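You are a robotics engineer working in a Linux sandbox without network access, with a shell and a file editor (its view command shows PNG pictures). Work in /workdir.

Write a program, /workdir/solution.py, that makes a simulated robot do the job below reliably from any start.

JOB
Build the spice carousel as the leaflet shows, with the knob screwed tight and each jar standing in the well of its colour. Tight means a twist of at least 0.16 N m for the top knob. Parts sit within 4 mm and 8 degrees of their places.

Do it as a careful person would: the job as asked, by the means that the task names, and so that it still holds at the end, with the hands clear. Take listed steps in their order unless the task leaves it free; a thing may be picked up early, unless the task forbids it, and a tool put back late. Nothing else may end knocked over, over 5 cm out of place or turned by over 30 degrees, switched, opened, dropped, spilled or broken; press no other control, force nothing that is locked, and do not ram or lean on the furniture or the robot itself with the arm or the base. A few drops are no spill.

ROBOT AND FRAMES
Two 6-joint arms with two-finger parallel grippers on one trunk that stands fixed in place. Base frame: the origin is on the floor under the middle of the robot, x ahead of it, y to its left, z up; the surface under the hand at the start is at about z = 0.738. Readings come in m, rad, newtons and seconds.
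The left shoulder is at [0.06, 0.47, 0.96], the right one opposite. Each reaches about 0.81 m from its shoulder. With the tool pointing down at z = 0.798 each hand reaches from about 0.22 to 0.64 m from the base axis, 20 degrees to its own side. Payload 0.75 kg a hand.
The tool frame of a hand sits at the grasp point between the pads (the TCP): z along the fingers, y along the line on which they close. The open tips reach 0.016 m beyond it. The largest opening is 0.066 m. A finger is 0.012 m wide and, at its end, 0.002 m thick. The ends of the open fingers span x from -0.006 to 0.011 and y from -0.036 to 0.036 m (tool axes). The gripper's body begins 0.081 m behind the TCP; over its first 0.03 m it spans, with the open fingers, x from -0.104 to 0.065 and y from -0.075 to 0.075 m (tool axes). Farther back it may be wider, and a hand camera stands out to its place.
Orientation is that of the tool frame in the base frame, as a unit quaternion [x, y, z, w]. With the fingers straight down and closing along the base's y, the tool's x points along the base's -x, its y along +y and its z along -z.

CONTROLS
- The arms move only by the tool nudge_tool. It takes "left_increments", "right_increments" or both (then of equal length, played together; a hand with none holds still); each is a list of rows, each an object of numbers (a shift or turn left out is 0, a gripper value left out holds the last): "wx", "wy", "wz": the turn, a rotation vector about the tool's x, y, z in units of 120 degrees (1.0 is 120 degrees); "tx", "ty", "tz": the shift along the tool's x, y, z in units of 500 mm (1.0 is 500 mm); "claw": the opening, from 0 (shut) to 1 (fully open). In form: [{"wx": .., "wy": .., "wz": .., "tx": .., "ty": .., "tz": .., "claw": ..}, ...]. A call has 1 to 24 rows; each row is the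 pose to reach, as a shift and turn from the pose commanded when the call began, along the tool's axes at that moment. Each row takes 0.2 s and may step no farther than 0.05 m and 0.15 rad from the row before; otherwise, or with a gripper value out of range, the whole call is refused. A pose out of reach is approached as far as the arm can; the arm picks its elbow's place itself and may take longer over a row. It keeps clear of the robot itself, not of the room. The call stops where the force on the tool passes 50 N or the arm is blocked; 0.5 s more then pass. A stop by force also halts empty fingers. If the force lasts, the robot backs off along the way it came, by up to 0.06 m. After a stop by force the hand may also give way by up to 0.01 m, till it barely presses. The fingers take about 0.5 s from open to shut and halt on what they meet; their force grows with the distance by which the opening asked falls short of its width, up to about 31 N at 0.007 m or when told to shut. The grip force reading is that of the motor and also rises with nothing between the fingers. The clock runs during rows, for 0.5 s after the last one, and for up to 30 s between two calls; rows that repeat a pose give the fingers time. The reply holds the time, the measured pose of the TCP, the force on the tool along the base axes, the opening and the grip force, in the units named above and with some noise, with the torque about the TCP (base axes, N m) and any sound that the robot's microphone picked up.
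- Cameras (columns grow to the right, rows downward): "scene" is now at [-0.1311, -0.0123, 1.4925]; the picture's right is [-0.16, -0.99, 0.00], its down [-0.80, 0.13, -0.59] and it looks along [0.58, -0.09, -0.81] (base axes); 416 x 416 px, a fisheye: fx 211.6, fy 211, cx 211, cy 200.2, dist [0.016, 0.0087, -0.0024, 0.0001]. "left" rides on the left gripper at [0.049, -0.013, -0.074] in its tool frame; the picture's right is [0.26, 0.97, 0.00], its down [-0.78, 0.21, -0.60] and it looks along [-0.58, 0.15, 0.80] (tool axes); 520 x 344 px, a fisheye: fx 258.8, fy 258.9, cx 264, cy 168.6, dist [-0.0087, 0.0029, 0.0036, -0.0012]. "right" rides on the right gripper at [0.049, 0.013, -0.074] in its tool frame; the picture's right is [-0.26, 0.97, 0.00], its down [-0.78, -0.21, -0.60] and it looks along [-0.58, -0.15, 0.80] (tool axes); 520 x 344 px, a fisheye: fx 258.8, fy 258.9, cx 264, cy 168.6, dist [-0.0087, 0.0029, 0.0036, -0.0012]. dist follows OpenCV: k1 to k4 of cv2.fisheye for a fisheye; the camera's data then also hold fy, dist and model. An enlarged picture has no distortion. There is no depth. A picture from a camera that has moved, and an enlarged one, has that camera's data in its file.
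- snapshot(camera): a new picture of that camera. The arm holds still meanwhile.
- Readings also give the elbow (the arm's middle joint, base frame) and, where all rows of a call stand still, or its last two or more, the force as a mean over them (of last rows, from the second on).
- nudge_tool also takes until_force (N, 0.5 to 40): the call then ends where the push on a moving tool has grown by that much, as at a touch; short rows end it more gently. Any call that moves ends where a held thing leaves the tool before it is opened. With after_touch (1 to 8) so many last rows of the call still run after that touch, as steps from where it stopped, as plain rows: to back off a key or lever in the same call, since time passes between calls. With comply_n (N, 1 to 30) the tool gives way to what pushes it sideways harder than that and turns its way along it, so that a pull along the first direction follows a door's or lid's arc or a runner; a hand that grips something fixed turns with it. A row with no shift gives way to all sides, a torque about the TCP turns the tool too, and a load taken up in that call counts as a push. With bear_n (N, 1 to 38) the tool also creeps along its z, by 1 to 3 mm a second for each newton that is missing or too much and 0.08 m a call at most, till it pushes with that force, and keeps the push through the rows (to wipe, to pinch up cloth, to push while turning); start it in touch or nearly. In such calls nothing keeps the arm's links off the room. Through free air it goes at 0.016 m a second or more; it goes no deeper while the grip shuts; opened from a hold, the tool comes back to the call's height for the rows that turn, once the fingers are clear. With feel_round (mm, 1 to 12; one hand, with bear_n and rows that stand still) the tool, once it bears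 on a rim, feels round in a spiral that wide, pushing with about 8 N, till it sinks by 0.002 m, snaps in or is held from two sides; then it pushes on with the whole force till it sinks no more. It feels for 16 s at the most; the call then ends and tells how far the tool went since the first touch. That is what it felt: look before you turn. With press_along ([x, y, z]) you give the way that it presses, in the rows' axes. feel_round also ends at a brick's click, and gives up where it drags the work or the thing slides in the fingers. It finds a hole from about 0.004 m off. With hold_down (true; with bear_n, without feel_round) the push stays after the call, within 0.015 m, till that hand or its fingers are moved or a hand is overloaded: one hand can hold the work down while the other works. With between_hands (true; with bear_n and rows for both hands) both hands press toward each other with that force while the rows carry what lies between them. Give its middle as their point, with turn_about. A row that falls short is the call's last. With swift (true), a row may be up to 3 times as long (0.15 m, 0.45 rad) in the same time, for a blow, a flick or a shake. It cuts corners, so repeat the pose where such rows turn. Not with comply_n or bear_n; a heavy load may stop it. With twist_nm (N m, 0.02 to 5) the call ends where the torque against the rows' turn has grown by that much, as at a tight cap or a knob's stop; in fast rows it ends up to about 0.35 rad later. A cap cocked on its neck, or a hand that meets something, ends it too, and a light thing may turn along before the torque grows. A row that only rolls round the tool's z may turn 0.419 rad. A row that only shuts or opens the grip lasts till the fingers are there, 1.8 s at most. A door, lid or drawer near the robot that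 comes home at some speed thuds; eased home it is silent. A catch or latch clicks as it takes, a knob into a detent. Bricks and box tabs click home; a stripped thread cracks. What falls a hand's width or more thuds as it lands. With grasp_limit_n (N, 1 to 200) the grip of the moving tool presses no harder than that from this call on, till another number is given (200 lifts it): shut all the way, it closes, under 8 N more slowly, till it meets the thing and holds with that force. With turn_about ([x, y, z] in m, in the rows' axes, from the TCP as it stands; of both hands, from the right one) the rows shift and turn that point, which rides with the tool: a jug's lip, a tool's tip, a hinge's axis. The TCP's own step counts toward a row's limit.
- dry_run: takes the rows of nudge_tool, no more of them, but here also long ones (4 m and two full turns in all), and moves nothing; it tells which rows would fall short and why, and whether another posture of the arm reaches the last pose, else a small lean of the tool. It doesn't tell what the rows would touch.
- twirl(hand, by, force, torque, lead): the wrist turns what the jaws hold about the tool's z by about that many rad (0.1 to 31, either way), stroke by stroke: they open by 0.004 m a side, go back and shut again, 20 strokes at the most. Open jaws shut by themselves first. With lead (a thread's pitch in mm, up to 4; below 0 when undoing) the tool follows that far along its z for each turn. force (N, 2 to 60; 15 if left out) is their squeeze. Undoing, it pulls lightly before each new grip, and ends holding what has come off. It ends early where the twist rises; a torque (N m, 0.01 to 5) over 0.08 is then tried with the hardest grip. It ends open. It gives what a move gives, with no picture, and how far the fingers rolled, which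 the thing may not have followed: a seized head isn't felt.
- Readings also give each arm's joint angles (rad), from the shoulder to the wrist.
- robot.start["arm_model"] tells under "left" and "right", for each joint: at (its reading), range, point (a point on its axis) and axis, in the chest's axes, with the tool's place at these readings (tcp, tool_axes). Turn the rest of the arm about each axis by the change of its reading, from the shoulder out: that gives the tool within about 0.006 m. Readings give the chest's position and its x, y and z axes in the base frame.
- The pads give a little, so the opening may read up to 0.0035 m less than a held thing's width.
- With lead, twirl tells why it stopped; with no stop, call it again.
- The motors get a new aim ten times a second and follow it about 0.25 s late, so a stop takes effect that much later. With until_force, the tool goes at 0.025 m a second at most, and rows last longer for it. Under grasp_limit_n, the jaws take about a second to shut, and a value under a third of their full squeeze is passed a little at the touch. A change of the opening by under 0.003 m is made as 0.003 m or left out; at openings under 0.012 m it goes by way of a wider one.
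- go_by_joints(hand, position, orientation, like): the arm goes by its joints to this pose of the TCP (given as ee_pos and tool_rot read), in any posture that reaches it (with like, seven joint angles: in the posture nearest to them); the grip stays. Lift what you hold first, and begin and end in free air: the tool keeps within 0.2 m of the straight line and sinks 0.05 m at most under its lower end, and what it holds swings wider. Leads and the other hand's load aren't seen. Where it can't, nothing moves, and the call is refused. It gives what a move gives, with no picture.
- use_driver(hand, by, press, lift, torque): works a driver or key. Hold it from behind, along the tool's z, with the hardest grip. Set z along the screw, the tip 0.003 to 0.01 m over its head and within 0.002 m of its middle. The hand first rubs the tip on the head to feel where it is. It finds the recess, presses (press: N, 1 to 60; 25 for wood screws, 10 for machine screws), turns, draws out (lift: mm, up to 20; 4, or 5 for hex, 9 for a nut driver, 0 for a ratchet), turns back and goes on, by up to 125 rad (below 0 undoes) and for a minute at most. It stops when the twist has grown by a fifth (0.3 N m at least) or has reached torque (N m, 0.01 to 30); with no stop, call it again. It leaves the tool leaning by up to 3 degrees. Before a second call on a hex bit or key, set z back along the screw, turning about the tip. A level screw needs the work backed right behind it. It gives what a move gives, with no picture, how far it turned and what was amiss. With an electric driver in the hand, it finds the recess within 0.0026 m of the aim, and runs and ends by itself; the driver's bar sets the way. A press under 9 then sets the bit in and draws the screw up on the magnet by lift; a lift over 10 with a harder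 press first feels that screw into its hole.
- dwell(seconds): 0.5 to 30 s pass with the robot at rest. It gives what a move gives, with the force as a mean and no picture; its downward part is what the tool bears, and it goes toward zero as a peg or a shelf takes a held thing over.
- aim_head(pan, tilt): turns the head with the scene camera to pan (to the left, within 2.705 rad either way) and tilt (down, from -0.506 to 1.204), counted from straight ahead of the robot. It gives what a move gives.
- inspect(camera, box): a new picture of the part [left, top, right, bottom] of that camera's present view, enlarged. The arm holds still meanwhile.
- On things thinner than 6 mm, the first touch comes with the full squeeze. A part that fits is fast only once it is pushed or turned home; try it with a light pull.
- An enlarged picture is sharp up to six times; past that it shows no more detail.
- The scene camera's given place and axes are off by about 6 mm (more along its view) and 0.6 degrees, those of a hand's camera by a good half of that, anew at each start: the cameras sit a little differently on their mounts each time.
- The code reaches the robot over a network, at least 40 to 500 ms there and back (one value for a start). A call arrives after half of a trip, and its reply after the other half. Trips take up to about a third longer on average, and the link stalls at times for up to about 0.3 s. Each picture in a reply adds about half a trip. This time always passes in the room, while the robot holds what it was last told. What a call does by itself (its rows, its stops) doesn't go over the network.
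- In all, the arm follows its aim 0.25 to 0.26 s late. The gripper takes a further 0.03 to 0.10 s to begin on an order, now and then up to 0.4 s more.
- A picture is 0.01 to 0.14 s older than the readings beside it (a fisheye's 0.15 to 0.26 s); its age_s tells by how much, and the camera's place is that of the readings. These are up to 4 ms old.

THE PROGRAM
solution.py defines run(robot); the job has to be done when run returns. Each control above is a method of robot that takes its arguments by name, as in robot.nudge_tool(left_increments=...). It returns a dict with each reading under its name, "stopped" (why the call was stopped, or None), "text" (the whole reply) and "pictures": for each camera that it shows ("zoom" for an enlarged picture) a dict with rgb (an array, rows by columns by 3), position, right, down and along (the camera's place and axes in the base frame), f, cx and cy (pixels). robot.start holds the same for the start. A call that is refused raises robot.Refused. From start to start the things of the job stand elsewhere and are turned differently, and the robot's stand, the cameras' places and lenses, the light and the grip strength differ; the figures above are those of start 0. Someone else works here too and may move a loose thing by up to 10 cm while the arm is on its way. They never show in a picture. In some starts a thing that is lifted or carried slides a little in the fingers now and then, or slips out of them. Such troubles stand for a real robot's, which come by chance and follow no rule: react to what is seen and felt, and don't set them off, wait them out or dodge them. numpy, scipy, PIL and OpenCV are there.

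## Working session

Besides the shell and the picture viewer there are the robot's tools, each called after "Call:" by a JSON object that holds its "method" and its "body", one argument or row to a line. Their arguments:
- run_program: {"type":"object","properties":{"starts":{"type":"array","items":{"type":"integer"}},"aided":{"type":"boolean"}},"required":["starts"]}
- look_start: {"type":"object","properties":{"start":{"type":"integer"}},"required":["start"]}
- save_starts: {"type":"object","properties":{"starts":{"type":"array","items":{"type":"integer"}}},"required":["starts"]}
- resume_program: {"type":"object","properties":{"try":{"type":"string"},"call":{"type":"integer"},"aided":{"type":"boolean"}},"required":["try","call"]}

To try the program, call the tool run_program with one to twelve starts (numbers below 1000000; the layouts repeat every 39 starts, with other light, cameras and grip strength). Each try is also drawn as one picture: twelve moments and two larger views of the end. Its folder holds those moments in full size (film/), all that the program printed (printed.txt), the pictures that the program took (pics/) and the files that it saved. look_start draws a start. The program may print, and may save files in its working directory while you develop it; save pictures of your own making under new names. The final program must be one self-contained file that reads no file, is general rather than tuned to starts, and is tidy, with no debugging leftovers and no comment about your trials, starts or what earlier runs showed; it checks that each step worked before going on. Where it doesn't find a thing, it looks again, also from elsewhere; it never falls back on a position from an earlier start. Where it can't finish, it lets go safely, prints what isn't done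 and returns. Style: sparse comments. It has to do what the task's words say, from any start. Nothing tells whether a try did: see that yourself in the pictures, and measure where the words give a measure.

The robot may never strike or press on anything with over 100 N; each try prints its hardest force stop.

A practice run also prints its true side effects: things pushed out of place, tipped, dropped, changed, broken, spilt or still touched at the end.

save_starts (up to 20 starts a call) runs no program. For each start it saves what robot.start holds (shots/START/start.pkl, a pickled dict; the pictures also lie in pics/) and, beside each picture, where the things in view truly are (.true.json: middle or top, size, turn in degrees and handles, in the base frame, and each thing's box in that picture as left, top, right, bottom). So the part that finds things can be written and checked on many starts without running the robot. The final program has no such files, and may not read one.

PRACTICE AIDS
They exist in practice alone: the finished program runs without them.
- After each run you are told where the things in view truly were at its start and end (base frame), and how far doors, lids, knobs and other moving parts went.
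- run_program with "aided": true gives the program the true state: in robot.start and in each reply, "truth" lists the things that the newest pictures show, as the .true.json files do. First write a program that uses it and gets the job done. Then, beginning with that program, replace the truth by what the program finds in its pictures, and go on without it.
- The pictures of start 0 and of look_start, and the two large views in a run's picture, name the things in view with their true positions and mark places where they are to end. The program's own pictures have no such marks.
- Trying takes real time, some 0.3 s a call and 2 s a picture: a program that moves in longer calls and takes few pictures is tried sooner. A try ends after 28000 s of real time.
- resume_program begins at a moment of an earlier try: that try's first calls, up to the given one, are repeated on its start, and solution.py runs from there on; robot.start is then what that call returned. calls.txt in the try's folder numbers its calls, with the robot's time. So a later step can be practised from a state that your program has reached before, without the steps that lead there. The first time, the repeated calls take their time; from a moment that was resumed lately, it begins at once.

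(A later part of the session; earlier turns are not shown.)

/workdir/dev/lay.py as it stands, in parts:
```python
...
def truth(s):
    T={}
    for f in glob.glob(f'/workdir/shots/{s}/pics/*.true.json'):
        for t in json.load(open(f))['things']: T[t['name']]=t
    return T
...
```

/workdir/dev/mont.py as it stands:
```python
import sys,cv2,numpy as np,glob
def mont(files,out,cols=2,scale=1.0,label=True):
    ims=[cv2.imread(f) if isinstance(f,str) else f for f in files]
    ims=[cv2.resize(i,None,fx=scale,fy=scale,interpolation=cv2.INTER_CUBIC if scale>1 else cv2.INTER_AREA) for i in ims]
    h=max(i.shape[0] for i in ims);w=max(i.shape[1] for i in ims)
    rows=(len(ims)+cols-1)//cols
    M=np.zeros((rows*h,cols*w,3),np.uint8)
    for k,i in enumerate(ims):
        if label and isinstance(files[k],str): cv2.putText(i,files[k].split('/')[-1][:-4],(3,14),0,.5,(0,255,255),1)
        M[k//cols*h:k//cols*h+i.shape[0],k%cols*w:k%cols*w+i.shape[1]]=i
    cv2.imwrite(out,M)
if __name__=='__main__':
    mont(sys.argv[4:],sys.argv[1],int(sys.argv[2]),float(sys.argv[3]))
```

```bash
cd /workdir; cat > dev/lib0.py <<'E'
import numpy as np, pickle
from scipy.spatial.transform import Rotation as Ro
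np.set_printoptions(precision=4,suppress=True,linewidth=200)
def proj(c,P):
    d=np.array(P)-c['position']; x,y,z=d@c['right'],d@c['down'],d@c['along']
    if 'dist' not in c: return np.stack([c['cx']+c['f']*x/z,c['cy']+c['f']*y/z],-1)
    r=np.hypot(x,y); t=np.arctan2(r,z); k=c['dist']; td=t*(1+k[0]*t**2+k[1]*t**4+k[2]*t**6+k[3]*t**8)
    return np.stack([c['cx']+c['f']*td*x/r, c['cy']+c['fy']*td*y/r],-1)
DOWN=np.diag([-1.,1,-1])
def ori(yaw=0,tilt=0,roll=0):
    return Ro.from_euler('ZY',[yaw,tilt],degrees=True).as_matrix()@DOWN@Ro.from_euler('z',roll,degrees=True).as_matrix()
class Bot:
    def __init__(s,robot):
        s.r=robot; s.last=dict(robot.start); s.log=[]
    def call(s,name,**k):
        r=getattr(s.r,name)(**k)
        s.last.update({a:b for a,b in r.items()})
        s.log.append((name,k,dict(s.last)))
        return r
    def pose(s,h): return np.array(s.last[h+'_ee_pos']),Ro.from_quat(s.last[h+'_tool_rot']).as_matrix()
    def move(s,h,p=None,R=None,claw=None,step=0.04,**k):
        p0,R0=s.pose(h)
        p=p0 if p is None else np.array(p,float); R=R0 if R is None else R
        t=R0.T@(p-p0); w=Ro.from_matrix(R0.T@R).as_rotvec()
        n=int(max(1,np.ceil(np.linalg.norm(t)/step),np.ceil(np.linalg.norm(w)/0.14)))
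        rows=[]
        for i in range(1,min(n,24)+1):
            a=i/n; row=dict(zip(['tx','ty','tz','wx','wy','wz'],[float(v) for v in np.r_[t*a*2,w*a/np.radians(120)]]))
            if claw is not None: row['claw']=claw
            rows.append(row)
        r=s.call('nudge_tool',**{h+'_increments':rows},**k)
        if n>24 and not r['stopped']: return s.move(h,p,R,claw,step,**k)
        return r
    def goj(s,h,p,R,**k):
        return s.call('go_by_joints',hand=h,position=[float(v) for v in p],orientation=[float(v) for v in Ro.from_matrix(R).as_quat()],**k)
    def snap(s,c): return s.call('snapshot',camera=c)['pictures'][c]
    def zoom(s,cam,c,P,h):
        u,v=proj(c,P); return s.call('inspect',camera=cam,box=[int(u-h),int(v-h),int(u-h)+2*h,int(v-h)+2*h])['pictures']['zoom']
    def save(s): pickle.dump((s.r.start,s.log),open('log.pkl','wb'))
E
cat dev/lib0.py - > solution.py <<'E'
def run(robot):
    b=Bot(robot)
    try:
        b.call('aim_head',pan=0.0,tilt=0.8)
        b.move('right',[.33,-.6,1.1],ori())
        b.move('left',[.33,.1,1.12],ori())
        c=b.snap('scene')
        def show(R,p):
            try: r=b.goj('left',p,R)
            except robot.Refused as e: print('REF',e); return
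            print(r['left_ee_pos'],r['left_joint angles'],r['clock'],r['stopped'])
            p,R=b.pose('left')
            b.zoom('scene',c,p-R[:,2]*.08,45)
        v=np.array([.35,.1,1.12])-c['position']; v/=np.linalg.norm(v)
        z=np.cross(v,[0,0,1]); z/=np.linalg.norm(z)
        for sg in (1,-1):
            show(np.c_[np.cross(sg*v,z),sg*v,z],[.35,.03,1.12])
        show(np.c_[-v,np.cross(z,-v),z],[.35,.03,1.12])
        b.move('left',claw=0.4)
        p,R=b.pose('left'); b.zoom('scene',c,p-R[:,2]*.08,45)
        b.zoom('scene',c,p-R[:,2]*.02,20)
        b.snap('left')
        b.move('left',claw=0.0)
        b.snap('left')
        r=b.call('inspect',camera='left',box=[160,80,360,212]); print(r['text'],r['pictures']['zoom']['rgb'].shape,r['pictures']['zoom']['f'])
        r=b.call('inspect',camera='left',box=[0,0,519,343]); print(r['text'],r['pictures']['zoom']['rgb'].shape,r['pictures']['zoom']['f'])
    finally: b.save()
E
```

```text
(no output)
```

Call:
{"method": "run_program", "body": {
  "starts": [0],
  "aided": true
}}

```text
start 0: the program ran to its end; ended at 21 s after 18 calls; force stops 0; side effects: none; picture: runs/006_start0/film.png
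truly, at the start (base frame, m): carousel foot middle [0.467, -0.098, 0.85], turned -1.0 degrees; thrust bearing middle [0.664, -0.144, 0.743], turned -122.0 degrees; wooden column middle [0.458, -0.339, 0.77], turned 70.0 degrees; paprika jar middle [0.287, 0.285, 0.773], turned -64.0 degrees; turmeric jar middle [0.366, -0.416, 0.773], turned -15.0 degrees; oregano jar middle [0.454, 0.275, 0.773], turned 34.0 degrees; cumin jar middle [0.438, -0.263, 0.773], turned 155.0 degrees; ginger jar middle [0.325, -0.12, 0.773], turned 64.0 degrees; large carousel tray middle [0.471, 0.108, 0.756], turned -84.0 degrees; cayenne jar middle [0.518, -0.293, 0.773], turned -88.0 degrees; sumac jar middle [0.59, -0.031, 0.773], turned 81.0 degrees; cloves jar middle [0.299, -0.026, 0.773], turned 138.0 degrees; nutmeg jar middle [0.308, 0.138, 0.773], turned -50.0 degrees; small carousel tray middle [0.536, -0.483, 0.778], turned 25.0 degrees; top knob middle [0.318, -0.233, 0.749], turned 163.0 degrees
truly, at the end (base frame, m): carousel foot middle [0.467, -0.098, 0.85], turned -1.0 degrees; wooden column middle [0.458, -0.339, 0.77], turned 70.0 degrees; paprika jar middle [0.287, 0.285, 0.773], turned -64.0 degrees; turmeric jar middle [0.366, -0.416, 0.773], turned -15.0 degrees; oregano jar middle [0.454, 0.275, 0.773], turned 34.0 degrees; cumin jar middle [0.438, -0.263, 0.773], turned 155.0 degrees; ginger jar middle [0.325, -0.12, 0.773], turned 64.0 degrees; large carousel tray middle [0.471, 0.108, 0.756], turned -84.0 degrees; cayenne jar middle [0.518, -0.293, 0.773], turned -88.0 degrees; sumac jar middle [0.59, -0.031, 0.773], turned 81.0 degrees; cloves jar middle [0.299, -0.026, 0.773], turned 138.0 degrees; nutmeg jar middle [0.308, 0.138, 0.773], turned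 -50.0 degrees; small carousel tray middle [0.536, -0.483, 0.778], turned 25.0 degrees; top knob middle [0.318, -0.233, 0.749], turned 163.0 degrees
[0.3509, 0.0267, 1.1047] [0.78, 0.098, 0.0, 1.969, 2.161, 0.731, -1.635] 9.9 None
[0.351, 0.0271, 1.1041] [0.778, 0.096, 0.0, 1.97, 2.159, 0.73, 1.503] 13.6 None
[0.3518, 0.0277, 1.1048] [0.778, 0.096, 0.0, 1.97, 2.164, 0.731, -0.068] 16.0 None
2.36 times; it has an f, cx and cy of its own (520, 520, 3) 610.1
0.47 times; it has an f, cx and cy of its own (520, 520, 3) 121.2
```

```bash
cd /workdir; ls runs/006_start0 runs/006_start0/pics | tr '\n' ' '; python3 dev/mont.py dev/m.png 3 1.0 $(ls runs/006_start0/pics/*.png | tail -9)
```

```text
runs/006_start0: calls.txt film film.png log.pkl pics printed.txt solution.py  runs/006_start0/pics: 000_left.json 000_left.png 000_right.json 000_right.png 000_scene.json 000_scene.png 005_scene.json 005_scene.png 007_zoom.json 007_zoom.png 010_zoom.json 010_zoom.png 012_zoom.json 012_zoom.png 014_zoom.json 014_zoom.png 015_zoom.json 015_zoom.png 016_left.json 016_left.png 019_left.json 019_left.png 020_zoom.json 020_zoom.png 021_zoom.json 021_zoom.png 
```

View /workdir/dev/m.png

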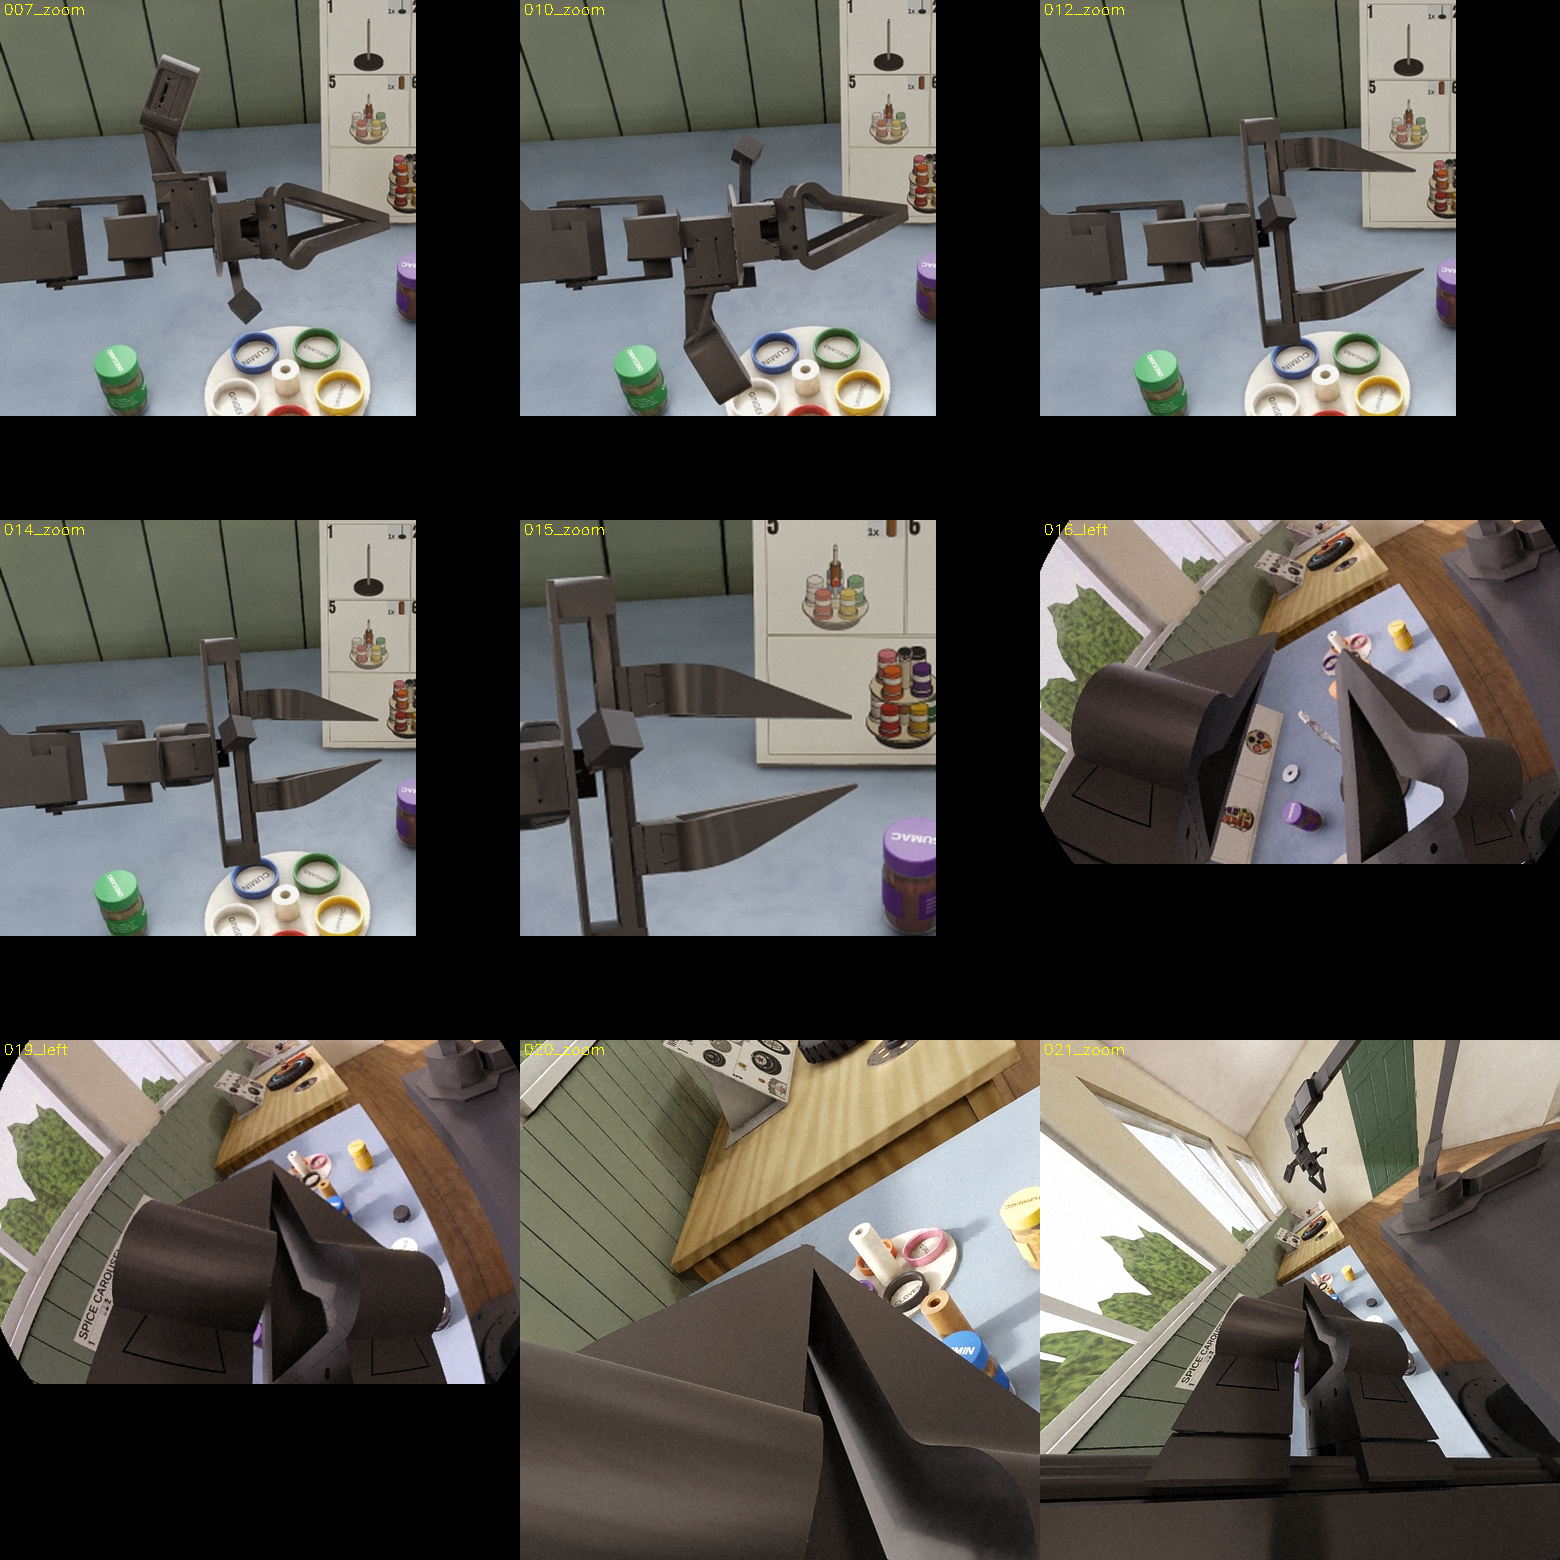

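```bash
cd /workdir; python3 - <<'E'
import sys; sys.path.insert(0,'dev')
from lay import *
Ts=[truth(s) for s in range(39)]
names=['carousel foot','large carousel tray','small carousel tray','paprika jar','wooden column','thrust bearing','top knob']
s=np.array([(T[names[0]]['size'][2]*2+T[names[0]]['size'][0]+T[names[1]]['size'][0]+T[names[2]]['size'][0]) for T in Ts]); s/= (s.max()+s.min())/2
print(s.min(),s.max())
for n in names:
    ok=[i for i in range(39) if n in Ts[i]]
    a=np.array([Ts[i][n]['size'] for i in ok]); print(n,(a/s[ok,None]).mean(0).round(5),(a/s[ok,None]).std(0).round(5))
# spacing
import itertools
g={}
for T in Ts:
    for a,b in itertools.combinations([n for n in T if n!='leaflet'],2):
        d=np.hypot(*(np.array(T[a]['centre'])-T[b]['centre'])[:2])-T[a]['size'][0]/2-T[b]['size'][0]/2
        k=tuple(sorted(['jar' if 'jar' in x else x[:5] for x in (a,b)])); g[k]=min(g.get(k,1),d)
print({k:round(float(v),3) for k,v in g.items()})
E
python3 dev/mont.py dev/m.png 5 0.7 shots/{2,3,4,5,6,7,8,9,10,11,12,13,14,15,16}/pics/000_scene.png
cat dev/lib0.py - > solution.py <<'E'
def run(robot):
    b=Bot(robot)
    rng=np.random.default_rng(0)
    try:
        b.call('aim_head',pan=0.0,tilt=0.9)
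        b.move('right',b.pose('right')[0]*[1,1,0]+[0,0,1.1]);b.move('left',b.pose('left')[0]*[1,1,0]+[0,0,1.1])
        b.move('right',[.25,-.7,1.1],ori(-50))
        b.move('left',[.25,.7,1.1],ori(50))
        c=b.snap('scene')
        T={t['name']:t for t in b.last['truth']}
        F=np.array(T['carousel foot']['centre'])
        for x in (.35,.6):
            for y in (.42,.14,-.14,-.42):
                b.zoom('scene',c,[x,y,.77],42)
        for h,sg in (('left',1),('right',-1)):
            for i in range(30):
                p=np.array([rng.uniform(.35,.58),sg*rng.uniform(-.1,.4),rng.uniform(.92,1.05)])
                yaw=np.degrees(np.arctan2(p[1]-sg*.47,p[0]-.06))
                if np.hypot(*(p-F)[:2])<.22 or sg*(p[1]-F[1])<0: p[2]=rng.uniform(1.02,1.06)
                tilt=0 if i<14 else -rng.uniform(0,45)
                roll=rng.uniform(-150,150) if tilt>-15 else rng.choice([-1,1])*rng.uniform(100,160)
                R=ori(yaw+(0 if i<14 else rng.uniform(-40,40)),tilt,roll)
                try:
                    b.move(h,b.pose(h)[0]*[1,1,0]+[0,0,1.08])
                    b.goj(h,p*[1,1,0]+[0,0,1.08],R,like=[0.4,0.2,0,1.5,0,1.3,0])
                    b.move(h,p,R)
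                except robot.Refused as e: print('REF',str(e)[:80]); continue
                b.call('dwell',seconds=0.5)
                b.snap(h)
            b.move(h,b.pose(h)[0]*[1,1,0]+[0,0,1.08])
            b.goj(h,[.25,sg*.7,1.1],ori(sg*50),like=[0.4,0.2,0,1.5,0,1.3,0])
    finally: b.save()
E
```

```text
0.9219539584503088 1.078046041549691
carousel foot [0.13229 0.13229 0.2179 ] [0.00029 0.00029 0.00021]
large carousel tray [0.16901 0.16901 0.03417] [0.00026 0.00026 0.00026]
small carousel tray [0.15341 0.15341 0.07821] [0.00027 0.00027 0.00025]
paprika jar [0.04211 0.04211 0.0681 ] [0.00026 0.00026 0.0003 ]
wooden column [0.02705 0.02705 0.06217] [0.00028 0.00028 0.0003 ]
thrust bearing [0.04069 0.04069 0.00993] [0.00031 0.00031 0.0003 ]
top knob [0.03287 0.03287 0.02007] [0.00029 0.00029 0.00033]
{('carou', 'thrus'): 0.03, ('carou', 'woode'): 0.03, ('carou', 'jar'): 0.03, ('carou', 'large'): 0.052, ('carou', 'small'): 0.12, ('carou', 'top k'): 0.027, ('thrus', 'woode'): 0.042, ('jar', 'thrus'): 0.034, ('large', 'thrus'): 0.057, ('small', 'thrus'): 0.085, ('thrus', 'top k'): 0.034, ('jar', 'woode'): 0.027, ('large', 'woode'): 0.083, ('small', 'woode'): 0.033, ('top k', 'woode'): 0.043, ('jar', 'jar'): 0.025, ('jar', 'large'): 0.03, ('jar', 'small'): 0.034, ('jar', 'top k'): 0.03, ('large', 'small'): 0.409, ('large', 'top k'): 0.104, ('small', 'top k'): 0.064}
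```

View /workdir/dev/m.png

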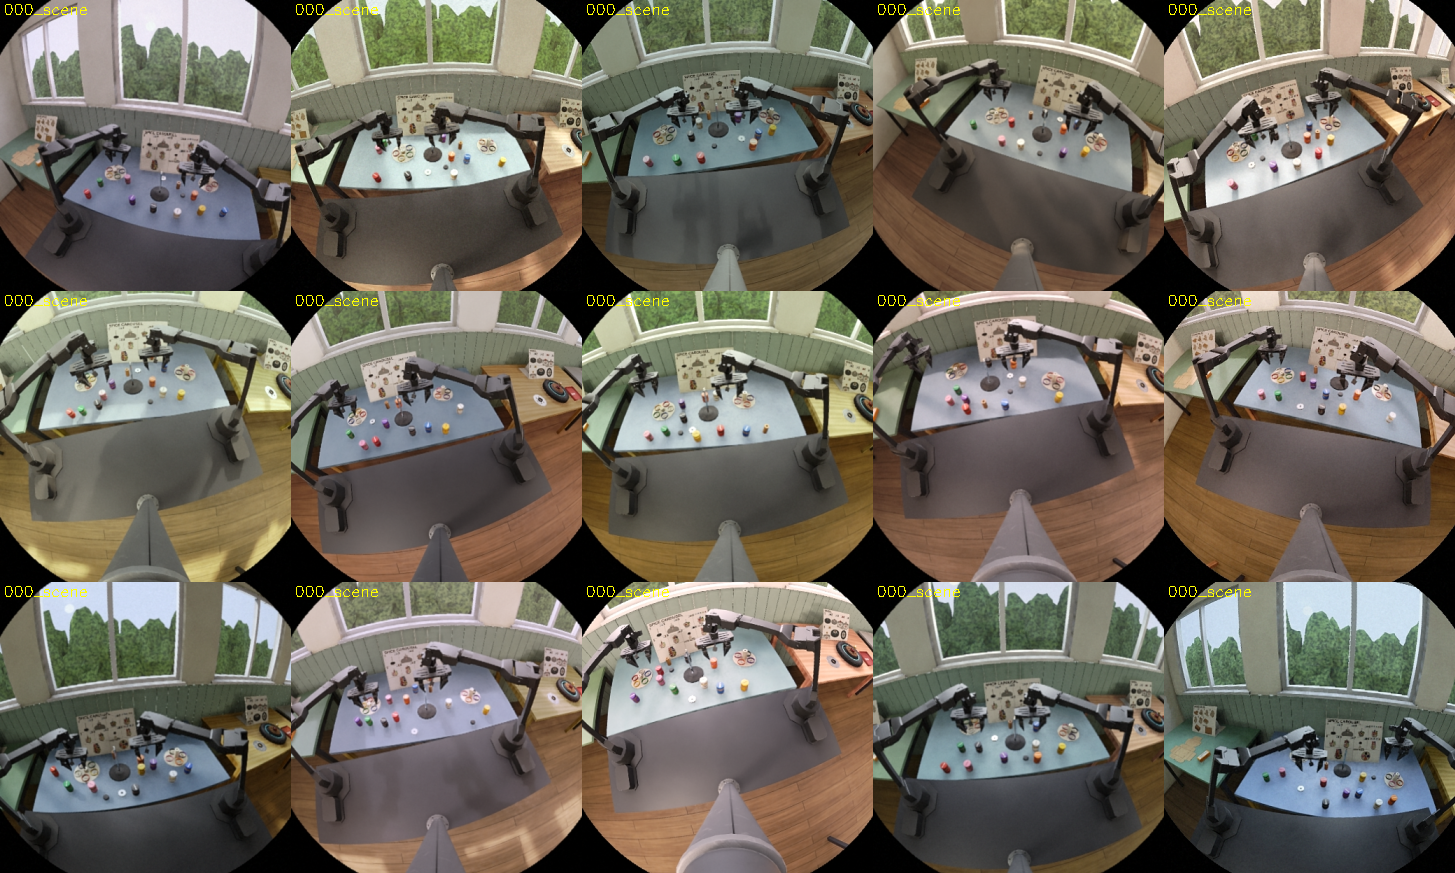

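Call:
{"method": "run_program", "body": {
  "starts": [0,5,9],
  "aided": true
}}

```text
start 0: the program ran to its end; ended at 294 s after 237 calls; force stops 0; side effects: none; picture: runs/007_start0/film.png
truly, at the start (base frame, m): carousel foot middle [0.467, -0.098, 0.85], turned -1.0 degrees; thrust bearing middle [0.664, -0.144, 0.743], turned -122.0 degrees; wooden column middle [0.458, -0.339, 0.77], turned 70.0 degrees; paprika jar middle [0.287, 0.285, 0.773], turned -64.0 degrees; turmeric jar middle [0.366, -0.416, 0.773], turned -15.0 degrees; oregano jar middle [0.454, 0.275, 0.773], turned 34.0 degrees; cumin jar middle [0.438, -0.263, 0.773], turned 155.0 degrees; ginger jar middle [0.325, -0.12, 0.773], turned 64.0 degrees; large carousel tray middle [0.471, 0.108, 0.756], turned -84.0 degrees; cayenne jar middle [0.518, -0.293, 0.773], turned -88.0 degrees; sumac jar middle [0.59, -0.031, 0.773], turned 81.0 degrees; cloves jar middle [0.299, -0.026, 0.773], turned 138.0 degrees; nutmeg jar middle [0.308, 0.138, 0.773], turned -50.0 degrees; small carousel tray middle [0.536, -0.483, 0.778], turned 25.0 degrees; top knob middle [0.318, -0.233, 0.749], turned 163.0 degrees
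truly, at the end (base frame, m): carousel foot middle [0.467, -0.098, 0.85], turned -1.0 degrees; thrust bearing middle [0.664, -0.144, 0.743], turned -122.0 degrees; wooden column middle [0.458, -0.339, 0.77], turned 70.0 degrees; paprika jar middle [0.287, 0.285, 0.773], turned -64.0 degrees; turmeric jar middle [0.366, -0.416, 0.773], turned -15.0 degrees; oregano jar middle [0.454, 0.275, 0.773], turned 34.0 degrees; cumin jar middle [0.438, -0.263, 0.773], turned 155.0 degrees; ginger jar middle [0.325, -0.12, 0.773], turned 64.0 degrees; large carousel tray middle [0.471, 0.108, 0.756], turned -84.0 degrees; cayenne jar middle [0.518, -0.293, 0.773], turned -88.0 degrees; sumac jar middle [0.59, -0.031, 0.773], turned 81.0 degrees; cloves jar middle [0.299, -0.026, 0.773], turned 138.0 degrees; nutmeg jar middle [0.308, 0.138, 0.773], turned -50.0 degrees; small carousel tray middle [0.536, -0.483, 0.778], turned 25.0 degrees; top knob middle [0.318, -0.233, 0.749], turned 163.0 degrees
REF it found no way there; nothing moved
REF it found no way there; nothing moved
REF it found no way there; nothing moved
REF it found no way there; nothing moved
REF it found no way there; nothing moved
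REF it found no way there; nothing moved
REF it found no way there; nothing moved
REF it found no way there; nothing moved
REF it found no way there; nothing moved
REF it found no way there; nothing moved
REF it found no way there; nothing moved
REF it found no way there; nothing moved
REF it found no way there; nothing moved
REF it found no way there; nothing moved
REF it found no way there; nothing moved
REF it found no way there; nothing moved
REF it found no way there; nothing moved
REF it found no way there; nothing moved
REF it found no way there; nothing moved
REF it found no way there; nothing moved
REF it found no way there; nothing moved
REF it found no way there; nothing moved
REF it found no way there; nothing moved
REF it found no way there; nothing moved
REF it found no way there; nothing moved
REF it found no way there; nothing moved
REF it found no way there; nothing moved

start 5: the program ran to its end; ended at 273 s after 237 calls; force stops 0; side effects: none; picture: runs/007_start5/film.png
truly, at the start (base frame, m): carousel foot middle [0.443, 0.101, 0.844], turned -77.0 degrees; thrust bearing middle [0.607, 0.015, 0.743], turned 126.0 degrees; wooden column middle [0.551, 0.213, 0.769], turned -171.0 degrees; paprika jar middle [0.443, 0.309, 0.772], turned 145.0 degrees; turmeric jar middle [0.378, -0.179, 0.772], turned -152.0 degrees; oregano jar middle [0.343, 0.545, 0.772], turned 11.0 degrees; cumin jar middle [0.572, -0.103, 0.772], turned 70.0 degrees; ginger jar middle [0.301, 0.193, 0.772], turned -46.0 degrees; large carousel tray middle [0.499, 0.45, 0.755], turned 9.0 degrees; cayenne jar middle [0.503, -0.023, 0.772], turned -94.0 degrees; sumac jar middle [0.329, -0.052, 0.772], turned -9.0 degrees; cloves jar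 middle [0.601, 0.126, 0.772], turned 72.0 degrees; nutmeg jar middle [0.287, 0.307, 0.772], turned 122.0 degrees; small carousel tray middle [0.508, -0.262, 0.776], turned 7.0 degrees; top knob middle [0.296, 0.076, 0.748], turned 174.0 degrees
truly, at the end (base frame, m): carousel foot middle [0.443, 0.101, 0.844], turned -77.0 degrees; thrust bearing middle [0.607, 0.015, 0.743], turned 126.0 degrees; wooden column middle [0.551, 0.213, 0.769], turned -171.0 degrees; paprika jar middle [0.443, 0.309, 0.772], turned 145.0 degrees; turmeric jar middle [0.378, -0.179, 0.772], turned -152.0 degrees; oregano jar middle [0.343, 0.545, 0.772], turned 11.0 degrees; cumin jar middle [0.572, -0.103, 0.772], turned 70.0 degrees; ginger jar middle [0.301, 0.193, 0.772], turned -46.0 degrees; large carousel tray middle [0.499, 0.45, 0.755], turned 9.0 degrees; cayenne jar middle [0.503, -0.023, 0.772], turned -94.0 degrees; sumac jar middle [0.329, -0.052, 0.772], turned -9.0 degrees; cloves jar middle [0.601, 0.126, 0.772], turned 72.0 degrees; nutmeg jar middle [0.287, 0.307, 0.772], turned 122.0 degrees; small carousel tray middle [0.508, -0.262, 0.776], turned 7.0 degrees; top knob middle [0.296, 0.076, 0.748], turned 174.0 degrees
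REF it found no way there; nothing moved
REF it found no way there; nothing moved
REF it found no way there; nothing moved
REF it found no way there; nothing moved
REF it found no way there; nothing moved
REF it found no way there; nothing moved
REF it found no way there; nothing moved
REF it found no way there; nothing moved
REF it found no way there; nothing moved
REF it found no way there; nothing moved
REF it found no way there; nothing moved
REF it found no way there; nothing moved
REF it found no way there; nothing moved
REF it found no way there; nothing moved
REF it found no way there; nothing moved
REF it found no way there; nothing moved
REF it found no way there; nothing moved
REF it found no way there; nothing moved
REF it found no way there; nothing moved
REF it found no way there; nothing moved
REF it found no way there; nothing moved
REF it found no way there; nothing moved
REF it found no way there; nothing moved
REF it found no way there; nothing moved
REF it found no way there; nothing moved
REF it found no way there; nothing moved
REF it found no way there; nothing moved

start 9: the program ran to its end; ended at 307 s after 240 calls; force stops 0; side effects: none; picture: runs/007_start9/film.png
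truly, at the start (base frame, m): carousel foot middle [0.475, 0.041, 0.852], turned -99.0 degrees; thrust bearing middle [0.358, 0.145, 0.748], turned -79.0 degrees; wooden column middle [0.287, -0.282, 0.774], turned 27.0 degrees; paprika jar middle [0.309, -0.023, 0.777], turned 6.0 degrees; turmeric jar middle [0.29, 0.114, 0.777], turned 93.0 degrees; oregano jar middle [0.353, 0.306, 0.777], turned 56.0 degrees; cumin jar middle [0.286, -0.164, 0.777], turned 143.0 degrees; ginger jar middle [0.597, -0.023, 0.777], turned -77.0 degrees; large carousel tray middle [0.554, 0.361, 0.76], turned 73.0 degrees; cayenne jar middle [0.592, 0.053, 0.777], turned 57.0 degrees; sumac jar middle [0.559, 0.213, 0.777], turned -173.0 degrees; cloves jar middle [0.436, 0.197, 0.777], turned 106.0 degrees; nutmeg jar middle [0.334, 0.422, 0.777], turned 120.0 degrees; small carousel tray middle [0.557, -0.208, 0.782], turned -77.0 degrees; top knob middle [0.345, 0.218, 0.753], turned -59.0 degrees
truly, at the end (base frame, m): carousel foot middle [0.475, 0.041, 0.852], turned -99.0 degrees; thrust bearing middle [0.358, 0.145, 0.748], turned -79.0 degrees; wooden column middle [0.287, -0.282, 0.774], turned 27.0 degrees; paprika jar middle [0.309, -0.023, 0.777], turned 6.0 degrees; turmeric jar middle [0.29, 0.114, 0.777], turned 93.0 degrees; oregano jar middle [0.353, 0.306, 0.777], turned 56.0 degrees; cumin jar middle [0.286, -0.164, 0.777], turned 143.0 degrees; ginger jar middle [0.597, -0.023, 0.777], turned -77.0 degrees; large carousel tray middle [0.554, 0.361, 0.76], turned 73.0 degrees; cayenne jar middle [0.592, 0.053, 0.777], turned 57.0 degrees; sumac jar middle [0.559, 0.213, 0.777], turned -173.0 degrees; cloves jar middle [0.436, 0.197, 0.777], turned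 106.0 degrees; nutmeg jar middle [0.334, 0.422, 0.777], turned 120.0 degrees; small carousel tray middle [0.557, -0.208, 0.782], turned -77.0 degrees; top knob middle [0.345, 0.218, 0.753], turned -59.0 degrees
REF it found no way there; nothing moved
REF it found no way there; nothing moved
REF it found no way there; nothing moved
REF it found no way there; nothing moved
REF it found no way there; nothing moved
REF it found no way there; nothing moved
REF it found no way there; nothing moved
REF it found no way there; nothing moved
REF it found no way there; nothing moved
REF it found no way there; nothing moved
REF it found no way there; nothing moved
REF it found no way there; nothing moved
REF it found no way there; nothing moved
REF it found no way there; nothing moved
REF it found no way there; nothing moved
REF it found no way there; nothing moved
REF it found no way there; nothing moved
REF it found no way there; nothing moved
REF it found no way there; nothing moved
REF it found no way there; nothing moved
REF it found no way there; nothing moved
REF it found no way there; nothing moved
REF it found no way there; nothing moved
REF it found no way there; nothing moved
REF it found no way there; nothing moved
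REF it found no way there; nothing moved
```

```bash
cd /workdir; python3 - <<'E'
import sys; sys.path.insert(0,'dev')
from lay import *
m=pickle.load(open('shots/0/start.pkl','rb'))['arm_model']
for h in m:
    P=np.array(m[h]['point']); print(np.linalg.norm(P[3]-P[1]),np.linalg.norm(P[5]-P[3]),np.linalg.norm(m[h]['tcp']-P[5]))
for s in range(39):
    T=truth(s)
    D={n:[int(1000*np.hypot(t['centre'][0]-.06,t['centre'][1]-y)) for y in (.47,-.47)] for n,t in T.items()}
    print(s,'F',D['carousel foot'],'L',D['large carousel tray'][0],'S',D['small carousel tray'][1],'B',D.get('thrust bearing'),'C',D['wooden column'],'K',D.get('top knob'),'J',sorted(min(v) for n,v in D.items() if 'jar' in n)[::4])
E
python3 dev/mont.py dev/m.png 4 1.0 $(ls runs/007_start9/pics/*zoom.png)
```

```text
0.30583842139273476 0.2999823994837031 0.19972428495303218
0.3058180341314096 0.3000139996733486 0.1997231583968169
0 F [698, 551] L 547 S 476 B [861, 686] C [901, 419] K [748, 350] J [292, 439, 688]
1 F [584, 611] L 543 S 451 B [667, 452] C [734, 507] K [387, 738] J [262, 439, 614]
2 F [549, 703] L 512 S 615 B None C [681, 671] K [667, 598] J [250, 437, 547]
3 F [677, 585] L 577 S 424 B [561, 539] C [846, 492] K [666, 457] J [250, 449, 616]
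4 F [673, 653] L 481 S 560 B [727, 486] C [723, 780] K [558, 591] J [242, 426, 622]
5 F [531, 687] L 439 S 493 B [711, 731] C [554, 841] K [459, 594] J [279, 431, 641]
6 F [693, 529] L 557 S 514 B [470, 734] C [881, 452] K [539, 677] J [299, 480, 680]
7 F [668, 596] L 588 S 481 B [800, 670] C [731, 694] K [660, 438] J [314, 426, 594]
8 F [613, 673] L 573 S 618 B [523, 871] C [665, 836] K [770, 722] J [329, 408, 696]
9 F [596, 658] L 505 S 561 B [440, 683] C [785, 294] K [380, 744] J [278, 464, 698]
10 F [607, 669] L 657 S 376 B [729, 594] C [462, 617] K [633, 515] J [251, 466, 745]
11 F [756, 693] L 570 S 555 B [424, 705] C [716, 870] K [692, 600] J [325, 515, 596]
12 F [592, 672] L 493 S 491 B [494, 583] C [679, 781] K [405, 660] J [331, 443, 600]
13 F [691, 522] L 576 S 429 B [534, 528] C [845, 621] K [854, 240] J [264, 458, 696]
14 F [602, 670] L 536 S 502 B [458, 600] C [642, 890] K [583, 831] J [338, 474, 689]
15 F [665, 591] L 630 S 459 B [597, 721] C [744, 709] K [634, 463] J [239, 408, 572]
16 F [788, 595] L 700 S 398 B [481, 676] C [715, 675] K [922, 441] J [234, 436, 587]
17 F [597, 602] L 629 S 460 B [477, 714] C [735, 761] K [384, 782] J [273, 483, 656]
18 F [528, 732] L 518 S 572 B [385, 979] C [606, 654] K [668, 563] J [293, 475, 699]
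19 F [686, 548] L 565 S 417 B [580, 492] C [649, 661] K [744, 409] J [204, 473, 641]
20 F [699, 597] L 652 S 438 B [485, 842] C [934, 588] K [799, 396] J [242, 454, 603]
21 F [582, 721] L 538 S 568 B [767, 501] C [584, 490] K [676, 788] J [326, 578, 715]
22 F [669, 577] L 522 S 558 B [446, 724] C [837, 599] K [784, 388] J [402, 526, 706]
23 F [628, 684] L 494 S 475 B [419, 748] C [828, 632] K [644, 421] J [317, 478, 597]
24 F [755, 526] L 581 S 558 B [600, 569] C [669, 609] K [783, 374] J [371, 503, 699]
25 F [623, 606] L 535 S 603 B [478, 589] C [692, 782] K [892, 346] J [286, 401, 628]
26 F [596, 652] L 604 S 558 B [701, 705] C [617, 492] K [781, 381] J [232, 455, 638]
27 F [598, 690] L 617 S 546 B [440, 672] C [715, 440] K [548, 511] J [342, 547, 740]
28 F [712, 561] L 601 S 480 B [627, 420] C [602, 513] K [677, 437] J [293, 393, 584]
29 F [640, 638] L 571 S 587 B [479, 650] C [879, 421] K [576, 539] J [271, 436, 671]
30 F [682, 534] L 612 S 503 B [506, 549] C [709, 403] K None J [284, 413, 716]
31 F [576, 625] L 441 S 529 B [452, 713] C [583, 871] K [350, 758] J [264, 460, 669]
32 F [661, 655] L 530 S 363 B [567, 761] C [703, 383] K [510, 573] J [336, 464, 657]
33 F [714, 634] L 483 S 480 B [760, 486] C [541, 563] K [599, 477] J [283, 345, 595]
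34 F [638, 636] L 592 S 556 B [479, 691] C [704, 799] K [536, 757] J [277, 388, 649]
35 F [707, 524] L 550 S 438 B [577, 590] C [712, 674] K [781, 654] J [235, 391, 499]
36 F [733, 620] L 581 S 579 B [507, 663] C [574, 680] K [691, 384] J [310, 511, 597]
37 F [757, 585] L 504 S 697 B [593, 559] C [632, 724] K [623, 458] J [358, 475, 703]
38 F [693, 568] L 507 S 437 B [510, 651] C [837, 513] K [932, 656] J [270, 521, 688]
```

View /workdir/dev/m.png

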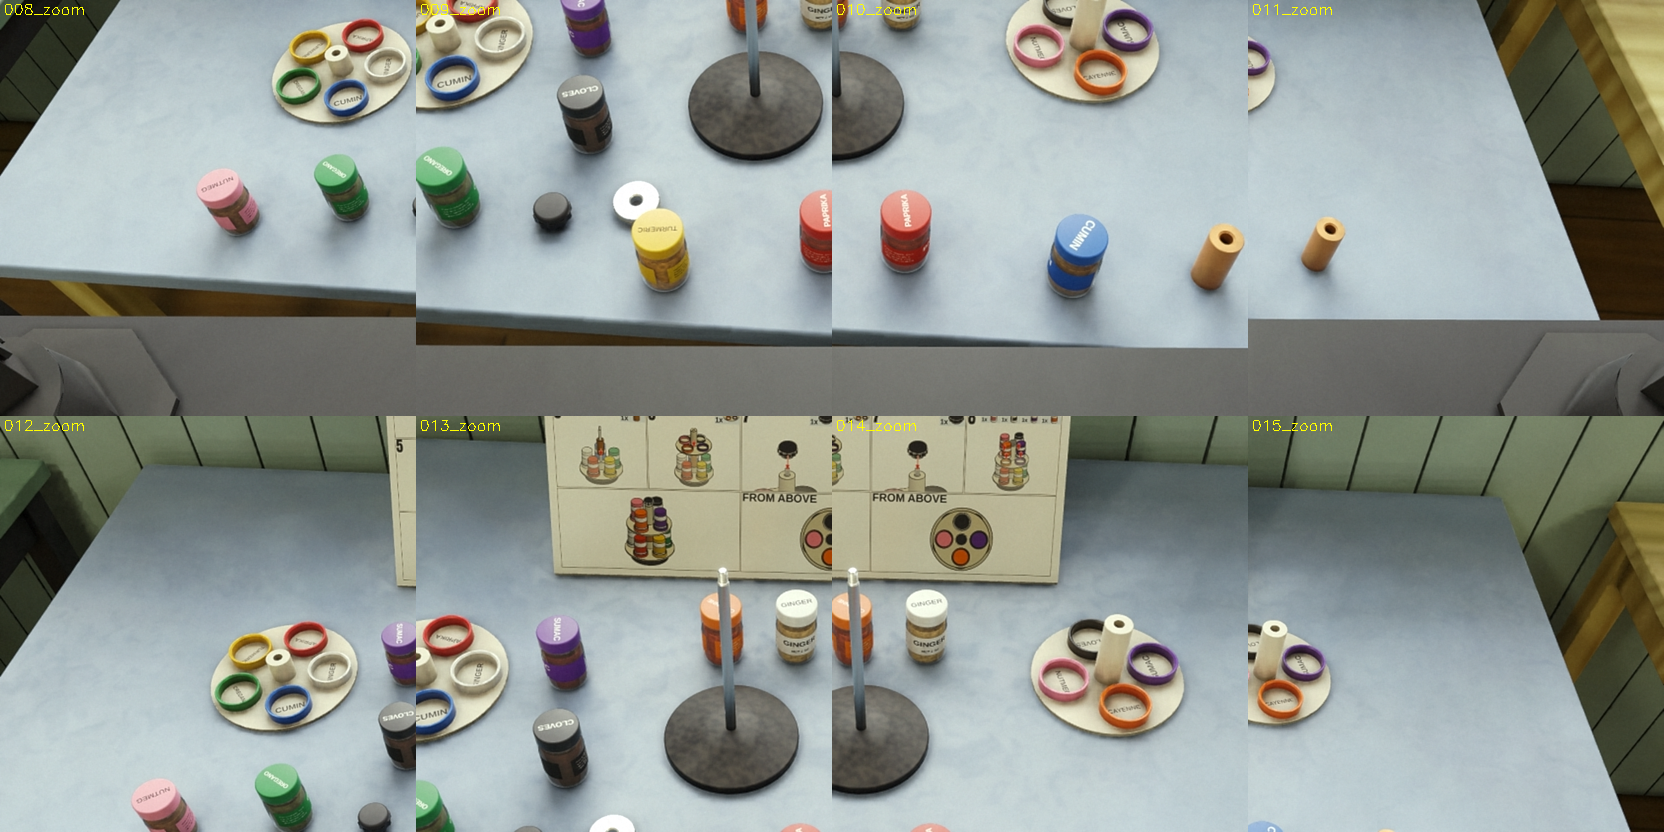

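```bash
cd /workdir; python3 dev/mont.py dev/m.png 3 1.0 $(ls runs/007_start9/pics/*left.png | sed -n '2,4p;14p') $(ls runs/007_start9/pics/*right.png | sed -n '2,3p')  $(ls runs/007_start5/pics/*left.png | sed -n '2,3p;15p') $(ls runs/007_start0/pics/*right.png | sed -n '2,3p;15p'); python3 - <<'E'
import pickle,numpy as np
np.set_printoptions(precision=4,suppress=True,linewidth=200)
st,log=pickle.load(open('/workdir/runs/007_start9/log.pkl','rb'))
n=0
for i,(name,k,r) in enumerate(log):
    if name=='go_by_joints' and n<8:
        n+=1;h=k['hand']; print(np.array(k['position']),np.array(r[h+'_ee_pos'])-k['position'],log[i+1][2][h+'_ee_pos'],log[i+2][2][h+'_ee_pos'],log[i+2][2][h+'_wrist_force'])
print(log[14][2]['text']);print(log[20][2].keys())
E
```

```text
[0.3904 0.3316 1.08  ] [-0.0025  0.0015 -0.0056] [0.3933, 0.3298, 0.9955] [0.3932, 0.3298, 0.9949] [0.2, -0.6, 3.3]
[0.4996 0.2442 1.08  ] [ 0.0001  0.0009 -0.0074] [0.5013, 0.2443, 1.0153] [0.5013, 0.2443, 1.0153] [6.4, -2.1, -1.3]
[0.4323 0.1858 1.08  ] [ 0.003  -0.0012 -0.0162] [0.4321, 0.1859, 1.0458] [0.4323, 0.1857, 1.0448] [11.0, -7.6, 3.5]
[0.4401 0.3451 1.08  ] [ 0.0027 -0.0007 -0.011 ] [0.44, 0.3452, 0.9597] [0.4403, 0.345, 0.9582] [0.4, -0.6, 3.7]
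[0.3693 0.3163 1.08  ] [ 0.0027  0.0002 -0.0085] [0.3692, 0.3165, 1.0245] [0.3692, 0.3163, 1.0238] [7.7, -4.1, 2.2]
[0.3709 0.1902 1.08  ] [-0.0021  0.0009 -0.0062] [0.3729, 0.1882, 1.0474] [0.373, 0.1884, 1.0466] [3.7, -4.0, 2.8]
[0.5667 0.0826 1.08  ] [-0.0017  0.0008 -0.0117] [0.57, 0.0807, 1.0356] [0.5701, 0.0807, 1.0354] [11.3, -8.1, 3.3]
[0.4478 0.2101 1.08  ] [ 0.0027 -0.0028 -0.0131] [0.4458, 0.2105, 1.0577] [0.4458, 0.2105, 1.0575] [8.6, -6.6, 3.8]
clock: 17.1
left_ee_pos: [0.2508, 0.6987, 1.0835]
left_tool_rot: [-0.421, 0.907, -0.006, 0.001]
left_wrist_force: [1.5, 0.3, 2.8]
left_torque: [-0.07, 0.14, 0.0]
left_width: 0.0659
left_gripper_force: 0.1
left_joint angles: [-0.883, -0.199, 0.0, 1.71, 0.012, 1.634, -0.014]
left_elbow: [0.0599, 0.4692, 1.266]
right_ee_pos: [0.2472, -0.6978, 1.0901]
right_tool_rot: [0.424, 0.905, 0.015, -0.007]
right_wrist_force: [-3.7, 6.0, -2.3]
right_torque: [0.25, 0.13, -0.03]
right_width: 0.0659
right_gripper_force: 0.0
right_joint angles: [-0.897, -0.194, 0.0, 1.684, 0.019, 1.676, -0.019]
right_elbow: [0.0602, -0.471, 1.2661]
left joints allow a turn about the tool's z of: [2.967, -2.967]
chest position: [-0.0001, 0.0002, 0.96]
chest axes: [[1.0, 0.0, 0.0], [0.0, 1.0, 0.0], [0.0, 0.0, 1.0]]
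head pan, tilt: [0.0, 0.901]
dict_keys(['stopped', 'text', 'clock', 'left_ee_pos', 'left_tool_rot', 'left_wrist_force', 'left_torque', 'left_width', 'left_gripper_force', 'left_joint angles', 'left_elbow', 'right_ee_pos', 'right_tool_rot', 'right_wrist_force', 'right_torque', 'right_width', 'right_gripper_force', 'right_joint angles', 'right_elbow', 'chest position', 'chest axes', 'head pan, tilt', 'truth', 'pictures', 'arm_model', "right joints allow a turn about the tool's z of", "left joints allow a turn about the tool's z of", 'taken', '3.80 times; it has an f, cx and cy of its own', '4.64 times; it has an f, cx and cy of its own', '3.82 times; it has an f, cx and cy of its own', '3.98 times; it has an f, cx and cy of its own', '4.00 times; it has an f, cx and cy of its own', 'left_mean force', 'right_mean force'])
```

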